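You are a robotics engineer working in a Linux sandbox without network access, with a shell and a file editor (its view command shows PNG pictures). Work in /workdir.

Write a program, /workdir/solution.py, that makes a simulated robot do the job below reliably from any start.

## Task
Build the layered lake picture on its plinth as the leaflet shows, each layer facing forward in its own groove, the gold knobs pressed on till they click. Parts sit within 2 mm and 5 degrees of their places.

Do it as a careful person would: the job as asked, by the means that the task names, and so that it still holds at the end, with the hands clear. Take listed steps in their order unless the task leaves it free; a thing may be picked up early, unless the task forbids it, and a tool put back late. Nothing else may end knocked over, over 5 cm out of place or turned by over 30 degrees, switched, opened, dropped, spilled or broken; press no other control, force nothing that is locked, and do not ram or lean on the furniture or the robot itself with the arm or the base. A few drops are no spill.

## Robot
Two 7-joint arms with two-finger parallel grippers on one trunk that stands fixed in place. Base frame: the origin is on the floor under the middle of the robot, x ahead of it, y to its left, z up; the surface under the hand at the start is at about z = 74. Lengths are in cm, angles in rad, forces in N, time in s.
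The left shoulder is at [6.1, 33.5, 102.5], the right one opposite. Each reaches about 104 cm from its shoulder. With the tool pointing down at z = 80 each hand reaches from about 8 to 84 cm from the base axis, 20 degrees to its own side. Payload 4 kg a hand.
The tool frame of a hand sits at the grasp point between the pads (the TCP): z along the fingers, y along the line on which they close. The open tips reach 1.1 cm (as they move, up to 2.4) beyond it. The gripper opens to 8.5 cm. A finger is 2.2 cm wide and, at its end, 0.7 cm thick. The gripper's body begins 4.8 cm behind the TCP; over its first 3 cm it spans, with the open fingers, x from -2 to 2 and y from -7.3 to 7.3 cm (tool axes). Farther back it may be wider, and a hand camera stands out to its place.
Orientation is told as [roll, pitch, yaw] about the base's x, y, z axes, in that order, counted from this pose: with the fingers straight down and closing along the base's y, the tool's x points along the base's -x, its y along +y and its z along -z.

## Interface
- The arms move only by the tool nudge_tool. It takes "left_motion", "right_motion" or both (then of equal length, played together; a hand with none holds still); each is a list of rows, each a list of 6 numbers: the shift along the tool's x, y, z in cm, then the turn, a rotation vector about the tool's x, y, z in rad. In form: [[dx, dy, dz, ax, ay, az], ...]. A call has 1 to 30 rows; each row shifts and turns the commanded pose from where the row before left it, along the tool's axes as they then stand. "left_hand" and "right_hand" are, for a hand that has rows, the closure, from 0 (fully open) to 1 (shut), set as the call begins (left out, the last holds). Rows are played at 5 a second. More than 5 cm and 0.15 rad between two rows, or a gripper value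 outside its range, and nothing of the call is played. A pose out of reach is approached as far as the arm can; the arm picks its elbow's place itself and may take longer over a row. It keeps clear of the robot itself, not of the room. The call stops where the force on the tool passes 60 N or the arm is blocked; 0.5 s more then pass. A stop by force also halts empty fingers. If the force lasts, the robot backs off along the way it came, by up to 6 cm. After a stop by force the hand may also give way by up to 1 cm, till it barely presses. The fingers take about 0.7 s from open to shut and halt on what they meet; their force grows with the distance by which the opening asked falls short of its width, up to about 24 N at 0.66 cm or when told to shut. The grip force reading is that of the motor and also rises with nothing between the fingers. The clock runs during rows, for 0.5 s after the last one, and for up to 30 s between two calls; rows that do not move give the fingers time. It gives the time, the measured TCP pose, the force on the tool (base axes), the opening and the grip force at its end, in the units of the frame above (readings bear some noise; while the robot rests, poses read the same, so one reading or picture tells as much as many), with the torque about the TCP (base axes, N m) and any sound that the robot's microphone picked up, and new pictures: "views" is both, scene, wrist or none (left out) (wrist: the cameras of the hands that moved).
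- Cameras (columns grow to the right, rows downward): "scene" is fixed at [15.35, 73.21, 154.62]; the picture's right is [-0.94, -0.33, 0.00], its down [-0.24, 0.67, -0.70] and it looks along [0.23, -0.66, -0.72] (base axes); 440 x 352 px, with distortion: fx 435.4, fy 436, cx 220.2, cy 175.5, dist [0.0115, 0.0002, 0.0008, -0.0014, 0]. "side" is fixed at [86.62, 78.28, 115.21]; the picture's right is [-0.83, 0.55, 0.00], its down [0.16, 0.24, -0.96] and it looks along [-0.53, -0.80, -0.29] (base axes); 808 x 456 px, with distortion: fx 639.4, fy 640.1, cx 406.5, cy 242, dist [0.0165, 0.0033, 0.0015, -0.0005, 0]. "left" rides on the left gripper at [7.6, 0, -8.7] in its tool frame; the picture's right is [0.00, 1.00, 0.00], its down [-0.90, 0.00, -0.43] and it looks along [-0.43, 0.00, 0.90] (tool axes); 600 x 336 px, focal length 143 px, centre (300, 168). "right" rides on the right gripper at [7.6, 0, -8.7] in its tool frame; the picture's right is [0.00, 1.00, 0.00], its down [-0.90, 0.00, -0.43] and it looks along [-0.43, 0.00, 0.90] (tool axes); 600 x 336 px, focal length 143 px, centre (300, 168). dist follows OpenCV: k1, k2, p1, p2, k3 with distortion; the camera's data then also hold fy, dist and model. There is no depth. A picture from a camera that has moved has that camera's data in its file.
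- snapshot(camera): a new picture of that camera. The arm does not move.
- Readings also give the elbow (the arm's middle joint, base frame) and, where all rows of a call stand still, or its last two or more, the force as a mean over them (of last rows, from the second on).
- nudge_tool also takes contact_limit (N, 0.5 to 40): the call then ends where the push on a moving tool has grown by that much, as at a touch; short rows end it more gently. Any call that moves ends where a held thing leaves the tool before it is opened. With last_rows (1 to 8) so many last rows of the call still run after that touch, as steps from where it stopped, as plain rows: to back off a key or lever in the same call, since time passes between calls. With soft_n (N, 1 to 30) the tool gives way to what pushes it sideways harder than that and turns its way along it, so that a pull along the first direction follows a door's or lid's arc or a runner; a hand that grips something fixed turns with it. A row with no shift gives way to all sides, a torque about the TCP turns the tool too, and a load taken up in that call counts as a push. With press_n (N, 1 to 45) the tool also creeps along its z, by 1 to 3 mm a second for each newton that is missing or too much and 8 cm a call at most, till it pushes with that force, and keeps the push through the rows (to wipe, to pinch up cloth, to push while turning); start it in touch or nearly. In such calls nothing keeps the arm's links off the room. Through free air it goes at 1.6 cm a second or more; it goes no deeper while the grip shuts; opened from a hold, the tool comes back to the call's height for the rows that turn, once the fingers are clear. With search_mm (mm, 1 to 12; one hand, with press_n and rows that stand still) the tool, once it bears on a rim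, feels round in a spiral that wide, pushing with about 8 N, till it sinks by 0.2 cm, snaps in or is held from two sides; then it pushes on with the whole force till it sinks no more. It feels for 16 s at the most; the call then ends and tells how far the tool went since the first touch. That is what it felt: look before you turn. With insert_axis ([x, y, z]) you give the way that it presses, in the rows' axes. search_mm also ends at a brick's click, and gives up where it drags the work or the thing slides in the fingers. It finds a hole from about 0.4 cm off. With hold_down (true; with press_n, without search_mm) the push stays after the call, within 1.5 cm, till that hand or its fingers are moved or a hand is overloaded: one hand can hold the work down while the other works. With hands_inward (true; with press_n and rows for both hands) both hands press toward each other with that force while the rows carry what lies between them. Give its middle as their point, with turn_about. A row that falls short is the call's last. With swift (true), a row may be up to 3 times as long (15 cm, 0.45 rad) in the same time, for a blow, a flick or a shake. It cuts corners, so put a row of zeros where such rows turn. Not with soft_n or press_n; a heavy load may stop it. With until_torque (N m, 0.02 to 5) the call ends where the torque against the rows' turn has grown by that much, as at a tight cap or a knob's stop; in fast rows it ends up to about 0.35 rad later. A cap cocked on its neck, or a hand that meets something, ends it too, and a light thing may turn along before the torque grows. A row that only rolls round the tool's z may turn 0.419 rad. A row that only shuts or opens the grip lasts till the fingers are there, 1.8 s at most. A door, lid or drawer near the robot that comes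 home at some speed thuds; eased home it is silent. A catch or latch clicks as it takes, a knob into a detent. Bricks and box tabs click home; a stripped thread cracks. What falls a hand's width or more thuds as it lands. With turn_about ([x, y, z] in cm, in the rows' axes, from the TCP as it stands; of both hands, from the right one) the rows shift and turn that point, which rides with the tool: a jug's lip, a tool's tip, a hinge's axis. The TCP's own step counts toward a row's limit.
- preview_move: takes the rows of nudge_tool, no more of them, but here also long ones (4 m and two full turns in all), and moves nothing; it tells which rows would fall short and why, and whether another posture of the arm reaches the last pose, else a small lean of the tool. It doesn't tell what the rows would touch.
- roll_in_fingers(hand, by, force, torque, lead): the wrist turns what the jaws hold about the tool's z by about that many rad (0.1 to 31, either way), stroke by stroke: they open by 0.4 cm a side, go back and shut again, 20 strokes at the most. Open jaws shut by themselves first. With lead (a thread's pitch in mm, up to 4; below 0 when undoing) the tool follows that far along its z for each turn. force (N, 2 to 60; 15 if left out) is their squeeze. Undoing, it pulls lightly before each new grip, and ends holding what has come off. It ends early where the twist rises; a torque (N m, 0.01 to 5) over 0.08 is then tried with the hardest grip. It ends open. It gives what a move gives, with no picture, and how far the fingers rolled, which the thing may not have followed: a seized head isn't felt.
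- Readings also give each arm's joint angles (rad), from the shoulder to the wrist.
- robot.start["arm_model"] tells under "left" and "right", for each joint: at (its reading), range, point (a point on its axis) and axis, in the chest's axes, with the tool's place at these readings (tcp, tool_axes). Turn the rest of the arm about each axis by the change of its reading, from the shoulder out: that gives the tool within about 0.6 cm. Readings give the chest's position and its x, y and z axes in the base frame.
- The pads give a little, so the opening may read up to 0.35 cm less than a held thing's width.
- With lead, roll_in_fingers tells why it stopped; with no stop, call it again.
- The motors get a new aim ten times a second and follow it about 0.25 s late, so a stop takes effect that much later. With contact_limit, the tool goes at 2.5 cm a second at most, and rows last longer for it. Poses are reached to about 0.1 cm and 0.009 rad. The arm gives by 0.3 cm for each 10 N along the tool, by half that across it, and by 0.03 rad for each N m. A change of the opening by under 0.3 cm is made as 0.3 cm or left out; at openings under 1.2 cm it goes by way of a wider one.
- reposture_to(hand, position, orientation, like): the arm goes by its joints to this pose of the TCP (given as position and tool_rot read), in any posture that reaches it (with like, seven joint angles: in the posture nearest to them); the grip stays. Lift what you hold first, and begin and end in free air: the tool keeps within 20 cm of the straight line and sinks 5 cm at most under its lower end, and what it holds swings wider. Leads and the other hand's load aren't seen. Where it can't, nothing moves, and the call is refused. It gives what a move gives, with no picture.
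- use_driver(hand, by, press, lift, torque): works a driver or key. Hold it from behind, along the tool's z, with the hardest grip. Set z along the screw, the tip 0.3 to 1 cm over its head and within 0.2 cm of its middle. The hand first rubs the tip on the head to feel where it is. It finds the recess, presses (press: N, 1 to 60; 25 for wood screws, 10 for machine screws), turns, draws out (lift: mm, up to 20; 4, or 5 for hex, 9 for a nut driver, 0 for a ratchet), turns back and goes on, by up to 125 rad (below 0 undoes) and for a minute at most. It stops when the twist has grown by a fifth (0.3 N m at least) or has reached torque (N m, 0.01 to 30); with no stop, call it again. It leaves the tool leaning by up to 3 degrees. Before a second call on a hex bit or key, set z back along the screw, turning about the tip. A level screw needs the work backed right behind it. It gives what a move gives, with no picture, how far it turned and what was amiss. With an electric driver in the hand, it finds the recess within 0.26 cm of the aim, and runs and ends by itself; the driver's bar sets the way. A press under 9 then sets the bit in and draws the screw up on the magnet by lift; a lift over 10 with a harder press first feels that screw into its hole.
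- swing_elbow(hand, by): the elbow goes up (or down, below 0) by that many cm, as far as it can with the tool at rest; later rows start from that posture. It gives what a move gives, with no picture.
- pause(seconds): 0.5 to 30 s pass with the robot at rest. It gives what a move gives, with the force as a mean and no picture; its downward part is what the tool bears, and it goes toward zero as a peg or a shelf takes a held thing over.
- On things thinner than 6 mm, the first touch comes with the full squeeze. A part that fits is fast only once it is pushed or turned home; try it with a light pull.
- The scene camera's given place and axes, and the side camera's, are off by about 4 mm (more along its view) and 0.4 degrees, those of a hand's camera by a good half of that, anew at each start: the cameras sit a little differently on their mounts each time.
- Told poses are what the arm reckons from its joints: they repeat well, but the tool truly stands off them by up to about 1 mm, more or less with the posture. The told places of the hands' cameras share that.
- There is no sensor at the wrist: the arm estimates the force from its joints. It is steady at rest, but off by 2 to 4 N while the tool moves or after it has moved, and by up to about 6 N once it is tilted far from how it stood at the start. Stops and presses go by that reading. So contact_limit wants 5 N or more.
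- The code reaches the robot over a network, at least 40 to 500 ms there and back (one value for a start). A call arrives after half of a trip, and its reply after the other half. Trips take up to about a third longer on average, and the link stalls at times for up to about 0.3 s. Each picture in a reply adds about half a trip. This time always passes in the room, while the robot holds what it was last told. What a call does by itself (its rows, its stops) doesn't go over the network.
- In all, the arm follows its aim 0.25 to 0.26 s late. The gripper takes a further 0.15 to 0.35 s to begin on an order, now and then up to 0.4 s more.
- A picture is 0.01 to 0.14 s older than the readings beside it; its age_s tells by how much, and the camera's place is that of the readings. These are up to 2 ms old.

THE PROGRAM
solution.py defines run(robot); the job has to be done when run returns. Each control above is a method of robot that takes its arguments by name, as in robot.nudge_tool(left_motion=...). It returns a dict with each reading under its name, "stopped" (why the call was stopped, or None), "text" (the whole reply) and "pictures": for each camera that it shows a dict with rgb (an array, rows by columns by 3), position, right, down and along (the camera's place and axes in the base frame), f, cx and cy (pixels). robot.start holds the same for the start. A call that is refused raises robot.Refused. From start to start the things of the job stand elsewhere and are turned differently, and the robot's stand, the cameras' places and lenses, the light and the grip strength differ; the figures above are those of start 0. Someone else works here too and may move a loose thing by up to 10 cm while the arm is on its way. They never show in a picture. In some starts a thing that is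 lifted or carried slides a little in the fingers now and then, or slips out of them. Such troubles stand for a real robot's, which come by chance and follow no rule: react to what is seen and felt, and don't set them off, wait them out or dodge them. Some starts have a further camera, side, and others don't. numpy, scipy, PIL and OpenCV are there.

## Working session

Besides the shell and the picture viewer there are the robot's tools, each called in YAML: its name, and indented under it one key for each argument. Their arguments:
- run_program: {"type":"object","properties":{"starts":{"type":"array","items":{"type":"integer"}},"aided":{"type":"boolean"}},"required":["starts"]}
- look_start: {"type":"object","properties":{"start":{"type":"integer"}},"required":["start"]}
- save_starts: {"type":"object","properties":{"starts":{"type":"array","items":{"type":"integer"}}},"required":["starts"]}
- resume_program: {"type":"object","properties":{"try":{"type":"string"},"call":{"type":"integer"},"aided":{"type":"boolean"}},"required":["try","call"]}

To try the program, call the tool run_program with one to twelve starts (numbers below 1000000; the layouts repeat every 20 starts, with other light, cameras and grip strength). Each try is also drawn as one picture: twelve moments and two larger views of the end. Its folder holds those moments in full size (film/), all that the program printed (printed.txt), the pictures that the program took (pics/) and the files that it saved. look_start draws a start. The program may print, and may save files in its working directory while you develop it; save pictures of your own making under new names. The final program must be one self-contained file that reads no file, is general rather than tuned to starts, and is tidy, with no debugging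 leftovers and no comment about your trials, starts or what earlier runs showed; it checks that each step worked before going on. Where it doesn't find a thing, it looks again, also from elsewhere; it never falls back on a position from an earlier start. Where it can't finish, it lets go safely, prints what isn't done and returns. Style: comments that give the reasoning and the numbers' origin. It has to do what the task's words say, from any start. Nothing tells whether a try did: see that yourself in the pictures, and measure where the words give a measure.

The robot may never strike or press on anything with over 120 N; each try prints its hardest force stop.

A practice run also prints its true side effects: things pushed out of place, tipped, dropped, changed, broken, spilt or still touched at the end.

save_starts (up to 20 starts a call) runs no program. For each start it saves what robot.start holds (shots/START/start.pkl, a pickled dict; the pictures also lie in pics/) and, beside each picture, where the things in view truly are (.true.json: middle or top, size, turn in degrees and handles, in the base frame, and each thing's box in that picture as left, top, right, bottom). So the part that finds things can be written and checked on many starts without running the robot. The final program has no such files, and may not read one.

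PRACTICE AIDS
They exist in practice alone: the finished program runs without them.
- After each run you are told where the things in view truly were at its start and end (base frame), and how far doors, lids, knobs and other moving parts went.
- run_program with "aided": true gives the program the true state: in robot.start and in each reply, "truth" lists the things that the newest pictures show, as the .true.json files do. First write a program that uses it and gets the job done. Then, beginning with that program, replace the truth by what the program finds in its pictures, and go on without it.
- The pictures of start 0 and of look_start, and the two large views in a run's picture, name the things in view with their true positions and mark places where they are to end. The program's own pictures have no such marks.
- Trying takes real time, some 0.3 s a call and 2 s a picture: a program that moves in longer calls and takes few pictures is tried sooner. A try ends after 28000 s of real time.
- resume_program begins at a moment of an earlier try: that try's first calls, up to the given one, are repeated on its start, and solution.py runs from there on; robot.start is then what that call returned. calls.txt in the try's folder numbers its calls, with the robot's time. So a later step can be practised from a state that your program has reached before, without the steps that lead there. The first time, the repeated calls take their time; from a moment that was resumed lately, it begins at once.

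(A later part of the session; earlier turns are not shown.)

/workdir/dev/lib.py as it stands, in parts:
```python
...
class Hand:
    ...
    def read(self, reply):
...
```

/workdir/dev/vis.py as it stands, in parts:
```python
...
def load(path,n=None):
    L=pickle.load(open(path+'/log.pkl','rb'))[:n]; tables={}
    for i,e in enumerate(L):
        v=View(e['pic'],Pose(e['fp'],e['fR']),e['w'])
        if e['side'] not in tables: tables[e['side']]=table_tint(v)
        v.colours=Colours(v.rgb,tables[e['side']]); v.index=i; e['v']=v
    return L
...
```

View /workdir/runs/042_start502/film.png

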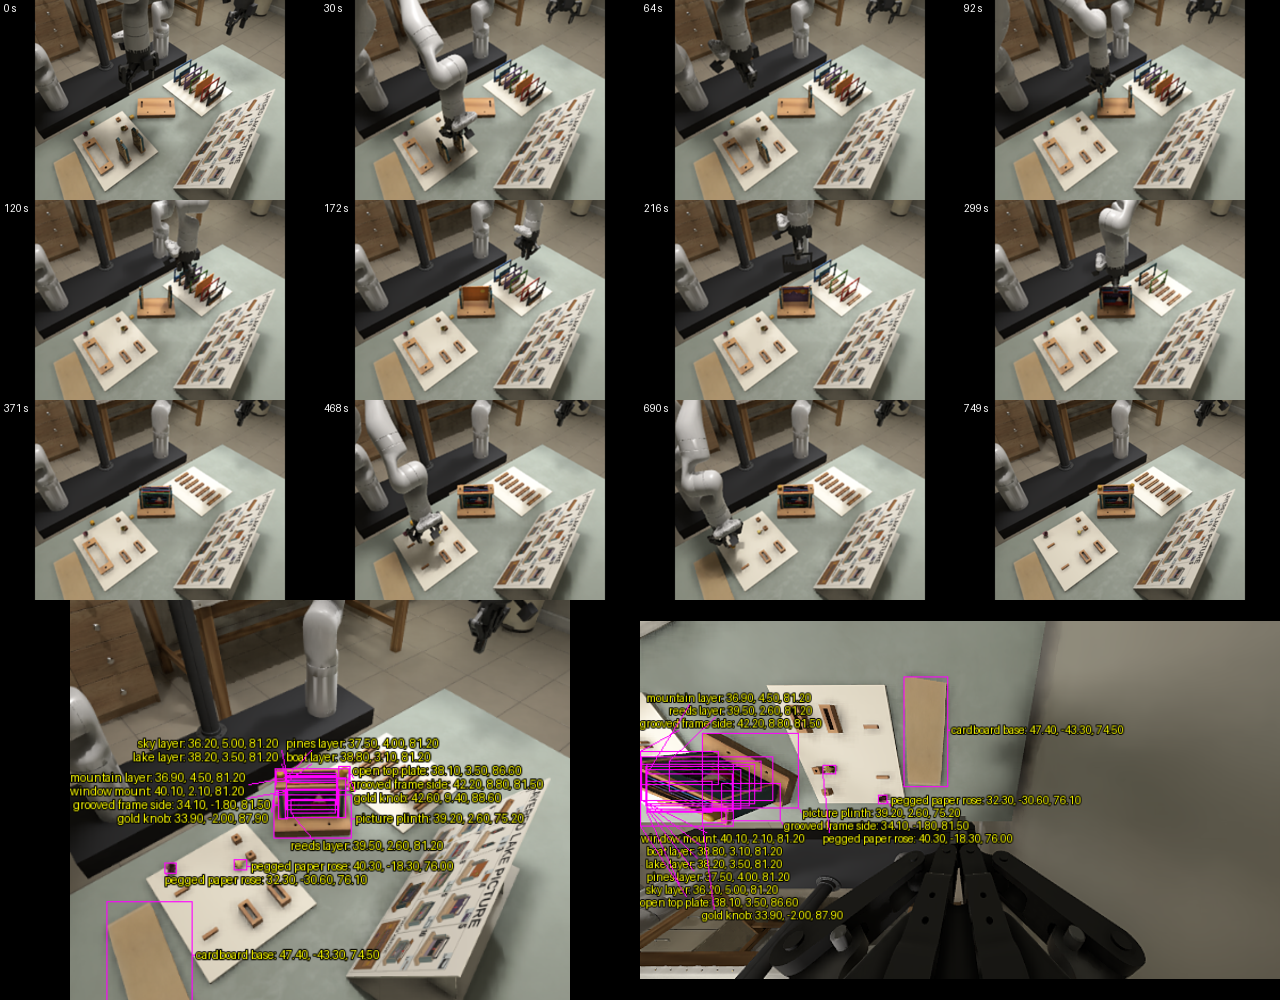

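```bash
cd /workdir; sed -n 1,345p src/o_small.py
```

```text
    # ---- knobs and roses

    def obstacles(self):
        """What the gripper has to keep off once the frame is built; the frame comes first."""
        frame = Box(self.plinth * Pose([0, SLOT[1], 0]), [-PLATE[0], -PANEL[1], 0],
                    [PLATE[0], PANEL[1], PANEL[2] + PLATE[2]])
        crowns = [Box(self.plinth * seat, [-1, -1, 0], [1, 1, height]) for seat, height in self.crowns]
        return [frame, *self.furniture(), *crowns]

    def close_looks(self, hand, point, taken):
        """Pictures of a point from three sides and from 15 cm up; from sides other than those already taken."""
        boxes, hull = self.obstacles(), np.r_[BODY, finger_points(6, 7)]
        options, extra, margin = [], [], min(0.6 * boxes[0].distance(point[None])[0], 1.3)
        for z in (15, 20, 24):
            for yaw in np.arange(12) * np.pi / 6:
                poses = [camera_over(point + about_z(yaw) @ [x, y, 0], point[2] + z, yaw)
                         for x, y in ((2, -8), (-7, 0), (2, 8))]
                poses = [pose for pose in poses
                         if clearance(pose(hull), boxes) > 1.2 and self.effort(hand, [pose]) < np.inf
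                         and not boxes[0].hides(pose(MOUNT.p), point[None], margin)[0]]
                ways = [pose for a, b in zip(poses, poses[1:]) for pose in hand.line(b, 2, a)]
                if len(poses) > 1 and all(clearance(pose(hull), boxes) > 0.8 for pose in ways):
                    options.append(poses)
                    extra.append(z + 6 * (3 - len(poses))
                                 + sum(8 * np.cos(yaw - view.tool.yaw) ** 2 for view in taken[:1]))
            if sum(len(poses) == 3 for poses in options) > 4:
                break
        try:
            poses = self.easiest(hand, options, lambda poses: poses, np.array(extra))
        except Trouble:
            return []
        self.approach(hand, poses[0], 7.0)
        views = [hand.look()]
        for pose in poses[1:]:
            hand.move(pose)
            views.append(hand.look())
        return views

    def approach(self, hand, goal, opening=None):
        """Go to a pose: low, if the way there is free, else over the frame."""
        low = max(min(hand.aim.p[2], goal.p[2] + 4), goal.p[2], TABLE + 8)
        way, hull = hand.route(goal, low, hand.aim, hand.q), np.r_[BODY, finger_points(2, 7), [[0, 0, 5]]]
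        boxes = self.obstacles()
        free = way and all(clearance(pose(hull), boxes) > 1.5 for pose in way[0] if pose.p[2] >= low - 0.01)
        hand.travel(goal, low if free else hand.safe, opening)

    def inspect(self, hand, kind, point):
        """Look closely at a spot. Returns the pose of the part there and the ground round it, or None."""
        views = []
        for _ in range(3):
            views += self.close_looks(hand, point, views)
            outlines = [o for o in (Outline(view, point, kind, hand.table) for view in views) if 1.5 < o.area < 7]
            if len(outlines) < 2 or (kind is not PinkRose and (goldness(outlines) > 0) != (kind is Knob)):
                note("  not", kind.name, point, len(outlines), len(outlines) > 1 and goldness(outlines))
                return None
            pose, cost, lead = pose_small(outlines, kind, point)
            note("  small", kind.name, views[-1].index, pose([0, 0, 1 if kind is Knob else 1.3]), pose.R[:, 2], "cost %.2f lead %.2f" % (cost, lead))
            point = pose([0, 0, kind.middle])
            if cost > 2.6:                # not the same in all pictures: it may have been moved meanwhile
                views = []
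            elif lead > 0.3 or len(views) > 3:
                # What rests on a level top has that top's height, which is known better than it is seen.
                gap = LEVELS - lowest(pose, kind)
                gap = gap[np.abs(gap - 0.15).argmin()]
                pose = pose.raised(gap * (abs(gap - 0.15) < 0.4))
                return pose, Ground([outline.view for outline in outlines] + [self.overview],
                                    pose(kind.solid * [1.25, 1.25, 1]))
        return None

    def locate(self, hand, kind):
        """Find a loose part of this kind, from one high place after another."""
        middle = (self.plinth.p[:2] + self.board.p[:2]) / 2
        places = [middle + [-4, 0], middle + [8, 0], self.plinth.p[:2] + [-8, 14], self.plinth.p[:2] + [8, 12],
                  self.board.p[:2] + [-8, -14]]
        tried = []
        for place in [None] * (self.overview is not None) + places:
            if place is not None:
                try:
                    self.overview = self.look_down(hand, place, TOP + 26, [0, np.pi])
                except Awkward:
                    continue
            for point in self.hints + small_spots(self.overview, kind, self.obstacles()[:1], middle):
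                taken = tried + self.emptied * (place is None) + [(self.plinth * seat).p for seat, _ in self.crowns]
                off_table = point[0] < 12 or self.leaflet.inv(point)[0] > 1
                if off_table or any(np.linalg.norm((point - other)[:2]) < 2 for other in taken):
                    continue
                found = self.inspect(hand, kind, point)
                if found:
                    self.emptied.append(point)
                    return found
                tried.append(point)
            if place is not None:
                self.emptied = []
        raise Awkward("no loose %s is to be seen" % kind.name)

    def lookout(self, hand, kind, tool):
        """Where the hand stops to look, on its way to this pose at a seat."""
        if kind is Knob:                # the camera right above the pin
            return (tool * Pose(-MOUNT.p * [1, 1, 0])).raised(3.5)
        # The rose out of the hole's way: before it, or beside it where the arm is too short for that.
        poses = [tool.shifted(self.plinth.R @ [x, y, PEG + 2.2]) for x, y in ((0, -3.5), (-3, 0), (3, 0))]
        return max(poses, key=lambda pose: min(hand.chain.ceiling(pose), CLEAR + 2))

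    def plan_carry(self, hand, kind, part, ground, goals, doubt):
        """How to carry a round part to one of the goals: (pick, put, grip), or None.

        The tool leans against the part's axis; about that axis it is free to turn, at both ends.
        At most doubt points of the gripper may lie where the pictures leave open if there is room.
        """
        boxes, best = self.obstacles(), (np.inf, None)
        fingers = finger_points(kind.width, kind.width + 1.2)
        wide = finger_points(kind.width, kind.width + 2) * [1.4, 1, 1]
        spins = [flat(0, 0, 0, yaw) for yaw in np.radians(np.arange(0, 360, 18))]
        seat = self.plinth.inv(goals[0].p)
        seat = abs(seat[0]) < PLINTH[0] and abs(seat[1]) < PLINTH[1]

        def ends(places, grip, seat):
            """The places, in all their turns, at which the arm can hold a grip like this: (cost, roll, place, room)."""
            found = []
            for place in (place * spin for place in places for spin in spins):
                tool = place * grip
                if tool.R[2, 2] > -np.cos(0.9) or abs(tool.R[2, 1]) > 0.35:
                    continue
                ceiling = min(map(hand.chain.ceiling, [tool, self.lookout(hand, kind, tool)] if seat else [tool]))
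                rise = ceiling - max(tool.p[2], TOP * seat)
                # The most room that any of these grips leaves: a shallow one, at an edge of the pads.
                room = max(clearance(tool(BODY - [x, 0, 0.9]), boxes) for x in (-0.8, 0.8)) if rise > 5 else 0
                q = hand.chain.posture(tool.raised(2), margin=0.25) if room > 0.3 and self_clear(tool) else None
                if q is not None and (seat or ground.occupied(tool(BODY)) <= doubt / 8):
                    cost = (4 * max(abs(q[6]) - 2.2, 0) + 30 * bool(q[2])
                            + 30 * (1 + tool.R[2, 2]) + 20 * abs(tool.R[2, 1]))
                    crowd = 0 if seat else ground.occupied(tool(wide))
                    cost += 60 * sum(np.linalg.norm(miss.p - tool.p) < 2 and abs(miss.R[:, 1] @ tool.R[:, 1]) > 0.9
                                     and miss.R[:, 2] @ tool.R[:, 2] > 0.95 for miss in self.misses)
                    found.append((cost + 0.3 * max(10 - rise, 0) + 0.3 * crowd, q[6], place, room))
            return found

        def free(ends, grip, seat, budget):
            """Those of them that leave room for this very grip: (cost, roll, place)."""
            found = []
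            for cost, roll, place, room in (end for end in ends if end[0] < budget):
                tool = place * grip
                room = room if room > 4.5 else clearance(tool(BODY), boxes)
                if (room > (0.4 if doubt else 0.7) and clearance(tool(fingers), boxes) > 0.12
                        and (seat or ground.occupied(tool(fingers)) <= doubt)):
                    found.append((cost + max(15 / room - 6, 0), roll, place))
            return found

        tilts = np.radians([tilt_of(part), tilt_of(goals[0])])
        families = [(30 * (1 - np.cos(abs(lean) - tilts)).max(), round_grips(kind, lean))
                    for lean in np.radians(sorted(np.arange(-172.5, 181, 7.5), key=abs))
                    if np.abs(abs(lean) - tilts).max() < 0.9]
        if kind is Knob and np.abs(np.cos(tilts)).max() < 0.1:
            families += [(0, end_grips(yaw)) for yaw in (0, np.pi)]
        for least, grips in families:
            if not grips or least + 8 * grips[0][0] > best[0]:
                continue
            usual = Pose(np.mean([grip.p for _, grip in grips], 0), grips[0][1].R)
            picks = ends([part], usual, False)
            puts = ends(goals, usual, seat) if any(free(picks, grip, False, best[0]) for _, grip in grips) else []
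            for flaw, grip in grips:
                finishes = free(puts, grip, seat, best[0] - 8 * flaw)
                if not finishes:
                    continue
                starts = free(picks, grip, False, best[0] - 8 * flaw - min(end[0] for end in finishes))
                pairs = [(a[0] + b[0] + 8 * flaw + 0.7 * abs(a[1] - b[1]) + 0.5 * abs(a[1] - hand.q[6] - hand.q[2]),
                          (a[2], b[2], grip)) for a, b in product(starts, finishes)]
                best = min([best] + pairs, key=lambda option: option[0])
        return best[1]

    def take_small(self, hand, kind, part, grip):
        self.approach(hand, (part * grip).raised(3.5), kind.width + 1.2)
        shift = seen_shift(hand, hand.look(), kind, part)
        note("  before grip", shift)
        if shift is None or np.linalg.norm(shift) > 0.6:
            raise Trouble("the %s isn't where it was" % kind.name)
        self.misses.append(part * grip)
        held = self.take(hand, part, grip, kind.width, frail=kind is not Knob)
        self.misses.pop()
        hand.safe = CLEAR + 2
        hand.move((hand.aim.raised(2), 0.7))
        return held

    def free_spot(self, hand, heir, point, shunned):
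        """A place near the point with bare, level ground all round, that the hand reaches and that suits the heir."""
        colours = self.overview.colours
        bare = np.where(footprint(self.board, BOARD[0] + 1, BOARD[1] + 1),
                        *(plan(self.overview, ground, TABLE + 0.4) > 0.5 for ground in (colours.plain, colours.table)))
        on = footprint(self.board, BOARD[0] - 3, BOARD[1] - 3)
        off = (~footprint(self.board, BOARD[0] + 3, BOARD[1] + 3)
               & ~footprint(self.rack_board, BOARD[0] + 3, BOARD[1] + 3))
        room = ndimage.distance_transform_edt(ndimage.binary_closing(bare)) * CELL * (on | off)

        def distance(other):
            return np.linalg.norm(GRID - other[:2], axis=-1)

        for other in shunned:
            room[near(other, 6)] = 0
        cost = (0.2 * distance(point) + np.abs(distance(heir.chain.points[1]) - 40) + 8 * np.maximum(6 - room, 0)
                + 3 * np.maximum(distance(hand.chain.points[1]) - 64, 0)
                + 2 * np.maximum(np.abs(distance(self.plinth.p) - 28) - 6, 0) + 2 * np.maximum(34 - GRID[..., 0], 0)
                + 2 * np.maximum(GRID[..., 0] - 4 - self.board.p[0], 0) + 10 * ~on + 1000 * (room < 2.5))
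        at = np.unravel_index(cost.argmin(), cost.shape)
        if room[at] < 2.5:
            raise Trouble("there is no free place on the table")
        return np.r_[GRID[at], TABLE + BOARD[2] * on[at]]

    @staticmethod
    def resting(kind, spot, tilt, heading):
        pose = along(tilted(tilt, heading))
        return pose.shifted(spot - [*pose([0, 0, kind.middle])[:2], lowest(pose, kind) - 0.05])

    def put_down(self, hand, kind, goal):
        """Set a held knob or rose down, the tool at this pose, and draw back."""
        hand.travel(goal.raised(2.2), hand.safe)
        hand.touch(goal.p[2])
        hand.let_go(kind.width + 0.9, 4)

    def plan_step(self, hand, kind, part, ground, goal, shunned):
        """The next carry, if there is one, and the hand that is to go on from there (None if it ends at the goal)."""
        def carry(hand, part, goals):
            return self.plan_carry(hand, kind, part, ground, goals, doubt) if goals else None

        def ready(part):
            return round(tilt_of(part)) in kind.ready

        def rests(spot, tilt, drop=0.0):
            return [self.resting(kind, spot, tilt, heading).raised(drop) for heading in headings(tilt)]

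        def onward(hand, part):
            return carry(hand, part, [goal] if ready(part) else rests(spots[hand], *kind.rests[0]))

        here, other = part([0, 0, kind.middle]), self.other(hand)
        shunned.append(here)
        spots = {heir: self.free_spot(hand, heir, here, shunned) for heir in (hand, other)}
        for doubt in (0, 8, 32):
            way = onward(hand, part)
            if way:
                return way, None if ready(part) else hand
            if all(np.linalg.norm(here - point) > 2 for point in self.passed_on) and onward(other, part):
                self.passed_on.append(here)
                raise Awkward("the %s is easier for the other hand" % kind.name)
            for heir, spot in spots.items():
                for tilt, drop in kind.rests:
                    puts, ends = rests(spot, tilt, drop), rests(spot, min(tilt, 90))
                    way = (carry(hand, part, puts)
                           and carry(hand, part, [put for put, end in zip(puts, ends) if onward(heir, end)]))
                    if way:
                        return way, heir
        # Failing all that, it is brought as it lies to where there is more room.
        return carry(hand, part, rests(spots[hand], tilt_of(part))), hand

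    def plan_shove(self, hand, kind, part, ground):
        """The first and the last pose in which the shut fingers can push a part toward the open."""
        middle, boxes, options = part([0, 0, kind.middle]), self.obstacles(), []
        tips, top = finger_points(0, 0.2), part(kind.body)[:, 2].max()
        for heading, length in product(range(0, 360, 10), (4.5, 7)):
            way = tilted(90, heading)
            track = middle + np.outer(np.linspace(0, length, 8), way)
            # The table ends some 21 cm before the boards' middle.
            if (clearance(track, boxes) < clearance(track[:1], boxes) - 0.15
                    or track[-1, 0] < min(self.board.p[0] - 16, middle[0])):
                continue
            # More than 58 cm out, the arms can hardly lean their hands any more.
            room = sum(min(box.distance(track[-1:])[0], 4) for box in boxes) - 0.6 * max(track[-1, 0] - 58, 0)
            for side, lean, aside, depth in product((90, 270), np.arange(-0.75, 0.8, 0.25), (0, -0.6, 0.6), (0.9, 0.4)):
                tool = hand_down(middle, np.radians(heading + side), lean) * Pose([aside, 0, -finger_reach(0)])
                tool = tool.raised(top - depth - tool(tips)[:, 2].min())
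                poses = [tool.shifted(k * way) for k in np.linspace(-3.6, length - 2, 4)]
                options.append((3 * abs(lean) + abs(aside) - 2 * depth - room, poses))
        for _, poses in sorted(options, key=lambda option: option[0]):
            if (all(clearance(pose(tips), boxes) > 0.2 and clearance(pose(BODY), boxes) > 0.6 for pose in poses)
                    and ground.occupied(poses[0](tips)) < 8 and self_clear(poses[0])
                    and self.effort(hand, poses) < np.inf):
                return poses[0], poses[-1]
        raise Awkward("the %s can't be gripped as it lies" % kind.name)

    def shove(self, hand, kind, part, ground):
        """Free a part that lies too close to something to be gripped."""
        first, last = self.plan_shove(hand, kind, part, ground)
        note("  shove", first.p, last.p, "lean %.0f" % (180 - tilt_of(first)))
        self.approach(hand, first.raised(4), 0)
        if not hand.advance(first, 0.4, 6):
            hand.advance(last, 0.4, 6)
        hand.move(hand.aim.shifted(0.1 * (first.p - last.p) + 4 * UP))

    def fetch_small(self, hand, kind, goal):
        """Pick up a part in a grip that will do at the goal; one that lies awkwardly is first turned over."""
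        found, shunned = self.locate(hand, kind), []
        for _ in range(5):
            way, heir = self.plan_step(hand, kind, *found, goal, shunned)
            if way is None:
                self.shove(hand, kind, *found)
                raise Trouble("the %s can't be gripped as it lies" % kind.name)
            pick, put, grip = way
            note("  way", heir and heir.side, put.p, "lean %.0f pick %.0f put %.0f" % (180 - tilt_of(grip), 180 - tilt_of(pick * grip), 180 - tilt_of(put * grip)), grip.R[2, 0] < 0, grip.inv([0, 0, np.mean(kind.flank)]))
            held = self.take_small(hand, kind, pick, grip)
            if heir is None:
                return held, put
            self.put_down(hand, kind, put * held.inv)
            self.emptied = [point for point in self.emptied if np.linalg.norm(point - put.p) > 4]
            if heir is not hand:
                raise Awkward("the %s is easier for the other hand" % kind.name)
            found = self.inspect(hand, kind, put([0, 0, kind.middle]))
            if found is None:
                raise Trouble("the %s has rolled away" % kind.name)
        raise Awkward("the %s can't be gripped as it lies" % kind.name)

    def place_knob(self, hand, seat):
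        """Put a knob loosely over its pin. Returns the tool's pose there and the middle of the knob's top."""
        top = Pose([0, SLOT[1], PANEL[2] + PLATE[2]])
        held, put = self.fetch_small(hand, Knob, self.plinth * seat)
        grip = (self.plinth * seat).inv * put * held.inv
        # The frame has some play on the plinth, so the pin is found from the plate, seen from right above it.
        view = self.hover(hand, lambda plinth: [self.lookout(hand, Knob, plinth * seat * grip)],
                          held, [-1, -1, 0], [1, 1, 3.5])
        plate, fit = refine([view], self.plinth * top, fitted_plate_edges, [0.15, 0.15, 0.03, 0, 0, 0.01], (3, 1.5))
        note("  plate", view.index, fit.x[:3], np.degrees(fit.x[5]), fit.error[:2], fit.count, fit.sought)
        home = plate * top.inv * seat * grip
        depth = PIN - PLATE[2]
        # A touch off the pin's middle tells how far the knob has slid in the pads.
        aside = home.shifted(0.35 * home.R[:, 1])
        hand.move(aside.raised(3.5), aside.raised(depth + 2))
        rim = hand.touch(home.p[2] + depth - 0.25)
        note("  rim %.2f" % (rim - home.p[2] - depth))
        # The hole has under 1 mm of play and the arm scatters by half that, so the nearest places get two goes.
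        if not hand.feed(home, rim, max(rim - depth, home.p[2]) + 0.2, pattern(0.11, 0.25) + pattern(0.1, 0.42)):
            raise Trouble("the knob doesn't go on its pin")
        middle = np.r_[(hand.pose * held).p[:2], (self.plinth * seat).p[2] + Knob.height]
        hand.let_go(Knob.width + 0.8, 3.5)
        return home, middle

    def set_knob(self, hand, sign):
        seat = Pose([sign * SLOT[0], SLOT[1], PANEL[2] + PLATE[2]])
        tool, middle = self.place_knob(hand, seat)
        # The pads would slide along the knob before it clicks, so their tips press it home: squarely, if the arm can.
        upright = hand_down(middle + 4.5 * UP, tool.yaw - np.pi)
        if hand.chain.follow(hand.line(upright), hand.q) is not None:
            tool = upright
        for _ in range(2):
            high = hand.feel(tool, middle, 0.7)
            note("  top %.2f" % high)
            if high < -0.35:
                raise Trouble("the knob isn't on its pin")
```

```bash
cd /workdir; cat src/f_small.py; sed -n 345,395p src/o_small.py
```

```text
# ---------------------------------------------------------------- knobs and roses

def rings(profile, n=24):
    """Points on circles about the z axis, one circle for each (radius, height)."""
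    angle = np.arange(n) * 2 * np.pi / n
    return np.concatenate([np.c_[r * np.cos(angle), r * np.sin(angle), np.full(n, z)] for r, z in profile])


def along(axis, p=(0, 0, 0)):
    """A frame with this z axis and a level y axis."""
    heading, tilt = np.arctan2(axis[1], axis[0]), np.arccos(np.clip(axis[2], -1, 1))
    return Pose(p, about_z(heading) @ turn([0, tilt, 0]))


PEG = 1.3                                                 # the length of a rose's peg
LEVELS = TABLE + np.array([0, BOARD[2], PLINTH[2]])       # what a small part may rest on


class Knob:
    """A round part's frame lies at the end that goes first onto its seat; z runs to its top."""
    name, hues = "gold knob", (-95, -58)
    width, height = 1.9, 2.0            # between the pads; from end to end
    middle = 1.0                        # height of the coloured body's middle
    body = rings([(0.95, 0), (0.95, 1.7), (0.86, 1.91), (0.65, 2.0)])
    blur = np.full(len(body), 0.04)     # how far the outline may stray from these points
    peg, solid = None, body
    flank = (0.0, 1.8)                  # from where to where the pads can bear on it
    rests = ((0, 0), (90, 0))           # how it can safely be put down: its tilt, and how far it is left to drop
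    tilts = (0, 90, 180)                # the ways in which it can rest on a level top
    propped = ()                        # those in which it can lean on a board's edge
    ready = (0,)                        # those from which it can be taken to its seat: here, deep in the pads


class PinkRose:
    name, hues = "pink rose", (0, 50)
    width, height, middle = 2.2, 2.6, 1.9
    body = rings([(0.88, 1.3), (1.15, 2.3), (0.6, 2.6)])
    blur = np.repeat([0.04, 0.15, 0.15], 24)        # the disc under the petals is truly round
    peg = rings([(0.29, 0), (0.29, 1.3)], 8)
    solid = np.r_[peg, rings([(0.88, 1.3), (1.1, 1.5), (1.1, 2.6)])]
    flank = (1.5, 2.6)
    rests = ((62, 0), (90, 0), (90, 0.6), (102, 0.3))       # tilted further, it rolls back on its head
    tilts = ready = (0, 62, 90, 152, 180)
    propped = (35,)


class GreenRose(PinkRose):
    name, hues = "green rose", (-100, -62)


class Outline:
    """The blob of a small part's colour round a point in a picture, enlarged for finer edges."""
    ZOOM = 3
    WAYS = rings([(1, 0)])[:, :2]

    def __init__(self, view, point, kind, table):
        self.view = view
        self.scale = self.ZOOM * view.f / view.camera.inv(point)[2]        # enlarged pixels per cm
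        half = int(3.6 * self.scale)
        self.corner = view.pixels(point) - half / self.ZOOM
        steps = np.arange(2 * half + 1) / self.ZOOM
        self.colours = Colours(view.sample(self.corner + np.stack(np.meshgrid(steps, steps), -1)), table)
        self.wood = self.colours.dyed(-62, -20, 0.16)
        dyed = ndimage.binary_opening(self.colours.dyed(*kind.hues, 0.24), iterations=2)
        blobs, _ = ndimage.label(ndimage.binary_closing(dyed, iterations=2))
        rows, columns = np.indices(blobs.shape)
        shares = np.bincount(blobs[np.hypot(rows - half, columns - half) < 1.6 * self.scale])
        shares[0] = 0
        self.mask = ndimage.binary_fill_holes(blobs == shares.argmax()) & (shares.max() > 0)
        self.area = self.mask.sum() / self.scale ** 2
        if self.mask.any():
            self.reach = (np.argwhere(self.mask)[:, ::-1] @ self.WAYS.T).max(0) + 0.5

    def pixels(self, points):
        return (self.view.pixels(points) - self.corner) * self.ZOOM

    def drawn(self, points):
        hull = cv2.convexHull(np.round(self.pixels(points) * 16).astype(np.int32))
        return cv2.fillConvexPoly(np.zeros(self.mask.shape, np.uint8), hull, 1, shift=4) > 0

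    def equations(self, pose, kind):
        """For each way out of the blob: how a shift moves the model's outline, and how far it has to go."""
        world = pose(kind.body)
        reach = self.pixels(world) @ self.WAYS.T
        outermost = reach.argmax(0)
        middle = pose([0, 0, kind.middle])
        slopes = (self.pixels(middle + 0.01 * np.eye(3)) - self.pixels(middle)) / 0.01
        return np.c_[self.WAYS @ slopes.T, self.reach - reach.max(0)] / (kind.blur[outermost, None] * self.scale)

    def mismatch(self, pose, kind):
        """The area (square cm) on which picture and model disagree, less what speaks for the model."""
        body = self.drawn(pose(kind.body))
        wrong = (body ^ self.mask).sum() / self.scale ** 2
        facing = unit(pose.p - self.view.camera.p) @ pose.R[:, 2]       # 1 if the lower end faces the camera
        if kind.peg is None:
            # A knob's hole is far darker than the face round it.
            hole, face = (np.median(self.view.sample(self.pixels(pose(rings([(r, 0)], 8))), self.colours.light))
                          for r in (0.12, 0.68))
            return wrong - 4 * max(facing - 0.1, 0) * (min(face - hole, 1.0) - 0.3)
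        # A peg is a thin strip of wood. Wood that goes on beside it is the ground;
        # wood amid the flower can only be the peg.
        free = ~body | (facing > 0)
        peg = self.drawn(pose(kind.peg)) & free
        beside = self.drawn(pose(kind.peg * [2.6, 2.6, 1])) & free & ~peg
        core = self.drawn(pose(0.75 * kind.body + 0.25 * kind.middle * UP)) & ~peg
        bare, excused, along_it, beside, amid = (pixels.sum() / self.scale ** 2 for pixels in (
            peg & ~self.wood, peg & self.wood & (body ^ self.mask), peg & self.wood,
            beside & self.wood, core & self.wood))
        return wrong - excused + 2 * bare + 2 * min(beside - along_it, 0.2) + 6 * amid


def fit_small(outlines, kind, middle, axis):
    """The pose with this axis that fits the outlines best."""
    pose = along(axis, middle - kind.middle * axis)
    for _ in range(3):
        rows = np.concatenate([outline.equations(pose, kind) for outline in outlines])
        weight = 1 / np.sqrt(1 + (rows[:, 3:] / 2) ** 2)
        pose = pose.shifted(np.linalg.lstsq(rows[:, :3] * weight, rows[:, 3] * weight[:, 0], rcond=0.02)[0])
    return pose


def lowest(pose, kind):
    return pose(kind.solid)[:, 2].min()


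def pose_small(outlines, kind, middle):
    """Try the ways in which the part can rest. Returns the best pose, its cost and its lead over any unlike one."""
    def trial(tilt, heading):
        pose = fit_small(outlines, kind, middle, tilted(tilt, heading))
        afloat = max(np.abs(LEVELS - lowest(pose, kind)).min() - 0.3, 0)
        cost = (np.mean([outline.mismatch(pose, kind) for outline in outlines])
                + 2 * afloat + 0.2 * (tilt in kind.propped))
        return cost, tilt, heading, pose

    trials = [trial(tilt, heading) for tilt in kind.tilts + kind.propped for heading in headings(tilt, 15)]
    _, tilt, heading, _ = min(trials, key=lambda t: t[0])
    cost, _, _, pose = min((trial(tilt, heading + more) for more in range(-9, 10, 3)), key=lambda t: t[0])
    rival = min(t[0] for t in trials if t[3].R[:, 2] @ pose.R[:, 2] < 0.5)
    return pose, cost, rival - cost


def goldness(outlines):
    """Above 0 for a knob, below for the green rose: their hues are close, but the knob is redder."""
    colours = np.concatenate([o.colours.tint[ndimage.binary_erosion(o.mask, iterations=5)] for o in outlines])
    bright = colours[colours[:, 2] >= np.median(colours[:, 2])]
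    return np.median(bright[:, 0] + 0.2 * bright[:, 1]) - 0.11


def small_spots(view, kind, boxes, middle):
    """Where blobs of about this part's colour and size lie on the table, the likeliest first."""
    colours = view.colours
    blobs, _ = ndimage.label(ndimage.binary_opening(colours.dyed(*kind.hues, 0.25), np.ones((2, 2))))
    spots = []
    for number, window in enumerate(ndimage.find_objects(blobs), 1):
        pixels = np.argwhere(blobs[window] == number) + [window[0].start, window[1].start]
        pixel = pixels.mean(0)[::-1]
        if view.rays(pixel)[2] > -0.2:
            continue
        point = view.on_level(pixel, TABLE + 1.7)
        area = len(pixels) * (view.camera.inv(point)[2] / view.f) ** 2
        if 1.2 < area < 12 and len(pixels) > 0.35 * blobs[window].size and view.shows(point[None], boxes, 0)[0]:
            red, blue, _ = np.median(colours.tint[tuple(pixels.T)], 0)
            gold = red + 0.2 * blue > 0.11
            other = kind is not PinkRose and gold != (kind is Knob)
            spots.append((np.linalg.norm(point[:2] - middle) + 25 * other, point))
    return [point for cost, point in sorted(spots, key=lambda spot: spot[0]) if cost < 75]


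# ---------------------------------------------------------------- room for the gripper

def filled(low, high, spacing):
    """Points through a box and through its mirror image across the tool's y."""
    steps = [np.linspace(a, b, int(np.ceil((b - a) / spacing)) + 1) for a, b in zip(low, high)]
    points = np.stack(np.meshgrid(*steps), -1).reshape(-1, 3)
    return np.r_[points, points * [1, -1, 1]]


def finger_points(width, opening):
    """The pads and the links behind them, all the way from this opening to a part's width."""
    near, far, tip = width / 2 + 0.1, opening / 2, finger_reach(width)
    return np.r_[filled([-1.1, near, tip - 2], [1.1, far + 0.66, tip], 0.7),
                 filled([-0.7, far + 1.35, tip - 2], [0.7, far + 1.35, tip - 0.65], 0.7)]


@cache
def body_points(opening):
    """The hand behind the fingers, from the description and from pictures of it.

    In turn: the linkage, which widens toward the body; the body; the camera and its arm; the box opposite;
    the shelf behind them; the wrist.
    """
    links = [filled([-1.9, 0, -1.3 - k], [1.9, min(opening / 2 + 2.2 + 0.75 * k, 7.3), -1.3 - k], 1.5)
             for k in (0, 1.2, 2.4, 3.6)]
    return np.concatenate([*links, filled([-2, 0, -9], [2, 7.3, -6], 2),
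                           filled([6.2, 0, -11.8], [9.6, 1.5, -8.4], 2), filled([5, 0, -11.5], [5, 1, -10.5], 2),
                           filled([-5.7, 0, -12], [-3.5, 1.7, -8.3], 2), filled([4, 0, -16.5], [7.5, 4.6, -14.2], 2.5),
                           rings([(4.0, z) for z in (-10.2, -12, -14, -16)]
                                 + [(7, z) for z in range(-19, -38, -3)], 12)])


BODY = body_points(3.5)         # opened for a knob or a rose


def hand_boxes(tool, width):
    """The same as boxes, and the fingers, for a hand that holds something this wide."""
    return [Box(tool, [-1.1, -width / 2 - 1.4, -1.3], [1.1, width / 2 + 1.4, finger_reach(width)]),
            Box(tool, [-2, -4.5, -4.8], [2, 4.5, -1.3]), Box(tool, [-2, -7.3, -8.5], [2, 7.3, -4.8]),
            Box(tool, [-5.6, -4.5, -17], [9.7, 4.5, -8.5]), Box(tool, [-7, -7, -38], [7, 7, -17])]


def clearance(points, boxes):
    return min(points[:, 2].min() - TABLE, *(box.distance(points).min() for box in boxes))


class Ground:
    """What the pictures show of the other loose things round a part, which lies within these points."""

    def __init__(self, views, points):
        self.maps = []
        for view in views:
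            # 1 for bare ground, -1 for a thing, 0 for the part itself and for deep shade.
            colours = view.colours
            marks = np.float32(colours.strength < 0.15) * (colours.light > -1.6) - (colours.strength > 0.2)
            own = cv2.convexHull(np.round(view.pixels(points)).astype(np.int32))
            self.maps.append((view, cv2.fillConvexPoly(marks, own, 0)))

    def occupied(self, points):
        """How many points may lie in a thing: no picture shows bare ground behind them, and some show a thing."""
        points = points[points[:, 2] < TABLE + 3.5]
        bare, thing = np.zeros((2, len(points)), bool)
        for view, marks in self.maps if len(points) else []:
            pixels = view.pixels(points)
            seen = view.sample(pixels[:, None], marks)[:, 0] * view.inside(pixels)
            bare |= seen > 0.5
            thing |= seen < -0.5
        return (thing & ~bare).sum()


def round_grips(kind, lean):
    """Tool poses in a round part's frame at this lean, each with its flaw: the less it holds, the more."""
    tip, grips = finger_reach(kind.width), []
    flank = np.linspace([0, 0, kind.flank[0]], [0, 0, kind.flank[1]], 20)
    for across in (0, 0.4, -0.4, 0.8, -0.8):
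        for depth in np.arange(-0.3, 1.7, 0.15):
            grip = hand_down(flank.mean(0), 0, lean) * Pose([across, 0, depth - tip])
            local = grip.inv(flank)
            held = np.ptp(kind.flank) * ((np.abs(local[:, 0]) < 1.1) & (local[:, 2] < tip)).mean()
            if held > 0.55:
                grips.append((2 * (np.ptp(kind.flank) - held) - depth + abs(across), grip))
    return sorted(grips, key=lambda grip: grip[0])


def end_grips(yaw):
    """A lying knob can also be taken by its two ends, though only to be laid down elsewhere."""
    middle = Pose([0, 0, Knob.middle], turn([0, np.pi / 2, 0]) @ about_z(yaw + np.pi / 2))
    return sorted(((1.5 - depth + abs(across), middle * Pose([across, 0, depth - finger_reach(Knob.height)]))
                   for depth in (0.7, 0.3) for across in (0, 0.4, -0.4, 0.8, -0.8)), key=lambda grip: grip[0])


def self_clear(tool):
    """Whether the wrist, 31 cm behind the TCP, stays well off the robot's trunk."""
    return tool([0, 0, -31])[0] > 17


def tilted(tilt, heading):
    """The direction that is tilted from the vertical by so many degrees, toward a heading."""
    return about_z(np.radians(heading)) @ turn([0, np.radians(tilt), 0]) @ UP


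def headings(tilt, step=45):
    return range(0, 360 if 1 < tilt < 179 else 1, step)


def tilt_of(pose):
    return np.degrees(np.arccos(np.clip(pose.R[2, 2], -1, 1)))


def seen_shift(hand, view, kind, pose):
    """How far a small part is seen from this pose, across the line of sight; None if it isn't seen."""
    middle = pose([0, 0, kind.middle])
    outline = Outline(view, middle, kind, hand.table)
    return fit_small([outline], kind, middle, pose.R[:, 2]).p - pose.p if outline.area > 1 else None


def pattern(spacing, radius):
    """Level shifts on a honeycomb, the nearest first."""
    steps = np.arange(-8, 9)
    points = [spacing * np.array([i + j / 2, j * np.sqrt(3) / 2, 0]) for i in steps for j in steps]
    return sorted((p for p in points if np.linalg.norm(p) < radius), key=lambda p: np.hypot(p[0], 1.3 * p[1]))
                raise Trouble("the knob isn't on its pin")
            clicked = any(hand.press(force) for force in (16, 22, 30, 38))
            note("  pressed", clicked, hand.pose.p - tool.p)
            hand.rise(4)
            if clicked:
                self.crowns.append((seat, Knob.height))
                return
        raise GiveUp("the knob doesn't click")

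    def looks_seated(self, hand, kind, seat):
        """Whether the pictures show a rose upright and low in its hole."""
        pose, _ = self.inspect(hand, kind, seat([0, 0, kind.middle])) or (Pose(), None)
        return tilt_of(pose) < 1 and np.linalg.norm(pose.p - seat.p) < 0.8 and pose.p[2] < seat.p[2] + 0.15

    def set_rose(self, hand, kind, sign):
        seat = Pose([sign * ROSE_HOLE[0], ROSE_HOLE[1], -PEG])
        # The pads reach past the flower for a surer hold; the rose drops the last 0.55 cm by itself.
        held, put = self.fetch_small(hand, kind, (self.plinth * seat).raised(0.55))
        grip = (self.plinth * seat).inv * put.raised(-0.55) * held.inv
        view = self.hover(hand, lambda plinth: [self.lookout(hand, kind, plinth * seat * grip)],
                          held, [-1.2, -1.2, -1], [1.2, 1.2, kind.height])
        plinth, fit = refine([view], self.plinth, plinth_edges, [0.15, 0.15, 0.03, 0, 0, 0.01], (3, 1.5), self.boxes)
        note("  front", view.index, fit.x[:3], np.degrees(fit.x[5]), fit.error[:2], fit.count, fit.sought)
        home = plinth * seat * grip
        # A touch beside the hole tells how far the rose has slid in the pads.
        aside = home.shifted(-sign * plinth.R[:, 0])
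        hand.move(aside.raised(PEG + 2.2))
        rim = hand.touch(home.p[2] + PEG - 0.5)
        note("  rim %.2f" % (rim - home.p[2] - PEG))
        end = max(rim - PEG, home.p[2] + 0.55) + 0.05
        if not hand.feed(home, rim, end, [np.zeros(3)]):
            hand.press(9, 2, search_mm=4)
            note("  search", hand.pose.p - home.p, "%.2f %.2f" % (rim - hand.pose.p[2], rim - end))
            if hand.pose.p[2] > rim - 0.6 * (rim - end) and not hand.feed(home, rim, end, pattern(0.11, 0.4)):
                raise Trouble("the %s doesn't go into its hole" % kind.name)
        hand.let_go(kind.width + 0.6, 3)
        top = (plinth * seat)([0, -0.4, kind.height])           # off the middle, for room at the frame
        high = hand.feel(home, top, 0.7)
        note("  rose top %.2f" % high)
        if high > 0.15:
            hand.press(8)
            high = hand.feel(home, top, 0.7)
            note("  pressed, top %.2f" % high)
        hand.rise(4)
        if abs(high) > 0.35 and not self.looks_seated(hand, kind, plinth * seat):
            self.hints = [top]
            raise Trouble("the %s isn't in its hole" % kind.name)
        self.crowns.append((seat, kind.height))

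    # ---- the whole job
```

```bash
cd /workdir; cat dev/rec.py | head -60; cat > dev/t118.py <<'E'
import pickle
exec(open('/workdir/dev/lib.py').read())
np.set_printoptions(suppress=True,precision=2,linewidth=200)
L=pickle.load(open('runs/042_start502/log.pkl','rb'))
for i in range(66,len(L)):
    e=L[i]; print(i,e['tag'][:50],[ (t['centre'],t['tilt']) for t in e.get('truth') or [] if 'knob' in t['name'] or 'rose' in t['name']])
E
python3 dev/t118.py | cut -c1-230
```

```text
# ---- development only: keep every picture with the truth beside it
import pickle, sys, os, traceback
np.set_printoptions(suppress=True, precision=2, linewidth=200)
LOG = []
TRUTH = {}
NOTES = open('notes.txt', 'w')
def note(*a):
    print(*a, file=NOTES, flush=True)
class Spy:
    def __init__(self, robot):
        self.r = robot; self.start = robot.start; self.Refused = robot.Refused; self.n = 0; self.t = 0
        self.keep(robot.start)
    def keep(self, reply):
        self.truth = reply.get('truth') or getattr(self, 'truth', None)
        if 'time_s' in reply and 'left_position' in reply: self.arm = reply
        self.t = reply.get('time_s', self.t)
    def __getattr__(self, name):
        def call(**k):
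            if name == 'swing_elbow': note('   before swing', np.array(self.arm[k['hand'] + '_joint angles']))
            reply = getattr(self.r, name)(**k); self.n += 1; self.keep(reply); self.last = reply
            if name != 'snapshot' and name != 'preview_move':
                s = 'left' if 'left_motion' in k or k.get('hand') == 'left' else 'right'
                opts = {a: b for a, b in k.items() if not a.endswith('_motion') and a not in ('position', 'like', 'orientation')}
                if name != 'nudge_tool' or reply['stopped'] or 'reach' in reply['text'] or 'heard' in reply['text'] or 'sound' in reply['text']:
                    extra = [l for l in reply['text'].split('\n') if not l.startswith(('left_', 'right_', 'chest', 'time_s'))]
                    note('   #%d t%.0f' % (self.n, self.t), name[:5], s[0], opts, np.array(reply[s + '_position']), 'F', np.array(reply[s + '_force']), 'w', reply[s + '_gripper_width'], ' | '.join(e.split('; the commanded')[0] for e in extra if 'joints allow' not in e)[:230], np.array(reply[s + '_joint angles']) if name != 'nudge_tool' else '')
            return reply
        return call
_look = Hand.look
def look(self, *a, **k):
    aim = self.aim
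    v = _look(self, *a, **k); r = self.robot.last
    f = sys._getframe(1); tag = f.f_code.co_name + '<' + f.f_back.f_code.co_name
    LOG.append(dict(tag=tag, n=self.robot.n, side=self.side, pic=r['pictures'][self.side], ap=aim.p, aR=aim.R, w=self.width, q=self.q,
                    fp=self.fix.p, fR=self.fix.R, truth=r.get('truth'), t=self.robot.t))
    v.index = len(LOG) - 1
    if 0.1 < self.width and self.origin and r.get('truth'):
        t = min((t for t in r['truth'] if 'board' not in t['name'] and 'plinth' not in t['name']), default=None,
                key=lambda t: np.linalg.norm(np.array(t['centre']) - v.tool([0, 0, {12.9: 4.4, 1.4: 4.1}.get(t['size'][0], 1.8)])))
        if t: note('  ~true in hand', v.index, t['name'], v.tool.inv(t['centre']), 'tilt', t['tilt'])
    return v
Hand.look = look
def save():
    pickle.dump(LOG, open('log.pkl', 'wb'))
66 close_looks<inspect [([32.3, -30.6, 76.1], 0), ([40.3, -18.3, 76.0], 88), ([27.5, -25.5, 74.9], 90), ([42.9, -24.1, 75.7], 90)]
67 close_looks<inspect [([32.3, -30.6, 76.1], 0), ([40.3, -18.3, 76.0], 88), ([27.5, -25.5, 74.9], 90), ([42.9, -24.1, 75.7], 90)]
68 take_small<fetch_small [([32.3, -30.6, 76.1], 0), ([40.3, -18.3, 76.0], 88), ([27.5, -25.5, 74.9], 90), ([42.9, -24.1, 75.7], 90)]
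69 close_on<take [([32.3, -30.6, 76.1], 0), ([40.3, -18.3, 76.0], 88), ([27.5, -25.5, 74.9], 90), ([42.9, -24.1, 75.7], 90)]
70 close_looks<inspect [([32.3, -30.6, 76.1], 0), ([40.3, -18.3, 76.0], 90), ([27.5, -25.5, 74.9], 90), ([44.0, -30.1, 75.8], 0)]
71 close_looks<inspect [([32.3, -30.6, 76.1], 0), ([40.3, -18.3, 76.0], 90), ([27.5, -25.5, 74.9], 90), ([44.0, -30.1, 75.8], 0)]
72 close_looks<inspect [([32.3, -30.6, 76.1], 0), ([40.3, -18.3, 76.0], 90), ([27.5, -25.5, 74.9], 90), ([44.0, -30.1, 75.8], 0)]
73 take_small<fetch_small [([32.3, -30.6, 76.1], 0), ([40.3, -18.3, 76.0], 90), ([27.5, -25.5, 74.9], 90), ([44.0, -30.1, 75.8], 0)]
74 close_on<take [([32.3, -30.6, 76.1], 0), ([40.3, -18.3, 76.0], 90), ([27.5, -25.5, 74.9], 90), ([44.0, -30.1, 75.8], 0)]
75 hover<place_knob [([32.3, -30.6, 76.1], 0), ([40.3, -18.3, 76.0], 90), ([27.5, -25.5, 74.9], 90), ([40.0, -6.6, 91.4], 0)]
76 close_looks<inspect [([32.3, -30.6, 76.1], 0), ([40.3, -18.3, 76.0], 90), ([27.5, -25.5, 74.9], 90), ([33.9, -2.1, 87.9], 0)]
77 close_looks<inspect [([32.3, -30.6, 76.1], 0), ([40.3, -18.3, 76.0], 90), ([27.5, -25.5, 74.9], 90), ([33.9, -2.1, 87.9], 0)]
78 close_looks<inspect [([32.3, -30.6, 76.1], 0), ([40.3, -18.3, 76.0], 90), ([27.5, -25.5, 74.9], 90), ([33.9, -2.1, 87.9], 0)]
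79 take_small<fetch_small [([32.3, -30.6, 76.1], 0), ([40.3, -18.3, 76.0], 90), ([27.5, -25.5, 74.9], 90), ([33.9, -2.1, 87.9], 0)]
80 close_on<take [([32.3, -30.6, 76.1], 0), ([40.3, -18.3, 76.0], 90), ([27.4, -25.4, 75.0], 90), ([33.9, -2.1, 87.9], 0)]
81 close_looks<inspect [([32.3, -30.6, 76.1], 0), ([40.3, -18.3, 76.0], 90), ([44.0, -27.6, 75.7], 90), ([33.9, -2.1, 87.9], 0)]
82 close_looks<inspect [([32.3, -30.6, 76.1], 0), ([40.3, -18.3, 76.0], 90), ([44.0, -27.6, 75.7], 90), ([33.9, -2.1, 87.9], 0)]
83 close_looks<inspect [([32.3, -30.6, 76.1], 0), ([40.3, -18.3, 76.0], 90), ([44.0, -27.6, 75.7], 90), ([33.9, -2.1, 87.9], 0)]
84 take_small<fetch_small [([32.3, -30.6, 76.1], 0), ([40.3, -18.3, 76.0], 90), ([44.0, -27.6, 75.7], 90), ([33.9, -2.1, 87.9], 0)]
85 close_on<take [([32.3, -30.6, 76.1], 0), ([40.3, -18.3, 76.0], 90), ([44.0, -27.7, 75.8], 90), ([33.9, -2.1, 87.9], 0)]
86 close_looks<inspect [([32.3, -30.6, 76.1], 0), ([40.3, -18.3, 76.0], 90), ([39.0, -24.4, 75.7], 90), ([33.9, -2.1, 87.9], 0)]
87 close_looks<inspect [([32.3, -30.6, 76.1], 0), ([40.3, -18.3, 76.0], 90), ([39.0, -24.4, 75.7], 90), ([33.9, -2.1, 87.9], 0)]
88 close_looks<inspect [([32.3, -30.6, 76.1], 0), ([40.3, -18.3, 76.0], 90), ([39.0, -24.4, 75.7], 90), ([33.9, -2.1, 87.9], 0)]
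89 take_small<fetch_small [([32.3, -30.6, 76.1], 0), ([40.3, -18.3, 76.0], 90), ([39.0, -24.4, 75.7], 90), ([33.9, -2.1, 87.9], 0)]
90 close_on<take [([32.3, -30.6, 76.1], 0), ([40.3, -18.3, 76.0], 90), ([39.1, -24.4, 75.7], 90), ([33.9, -2.1, 87.9], 0)]
91 close_looks<inspect [([32.3, -30.6, 76.1], 0), ([40.3, -18.3, 76.0], 90), ([39.5, -30.8, 76.1], 30), ([33.9, -2.1, 87.9], 0)]
92 close_looks<inspect [([32.3, -30.6, 76.1], 0), ([40.3, -18.3, 76.0], 90), ([39.5, -30.8, 76.1], 30), ([33.9, -2.1, 87.9], 0)]
93 close_looks<inspect [([32.3, -30.6, 76.1], 0), ([40.3, -18.3, 76.0], 90), ([39.5, -30.8, 76.1], 30), ([33.9, -2.1, 87.9], 0)]
94 take_small<fetch_small [([32.3, -30.6, 76.1], 0), ([40.3, -18.3, 76.0], 90), ([39.5, -30.8, 76.1], 30), ([33.9, -2.1, 87.9], 0)]
95 close_on<take [([32.3, -30.6, 76.1], 0), ([40.3, -18.3, 76.0], 90), ([39.5, -30.7, 76.1], 29), ([33.9, -2.1, 87.9], 0)]
96 hover<place_knob [([32.3, -30.6, 76.1], 0), ([40.3, -18.3, 76.0], 90), ([37.8, 3.1, 91.5], 29), ([33.9, -2.1, 87.9], 0)]
```

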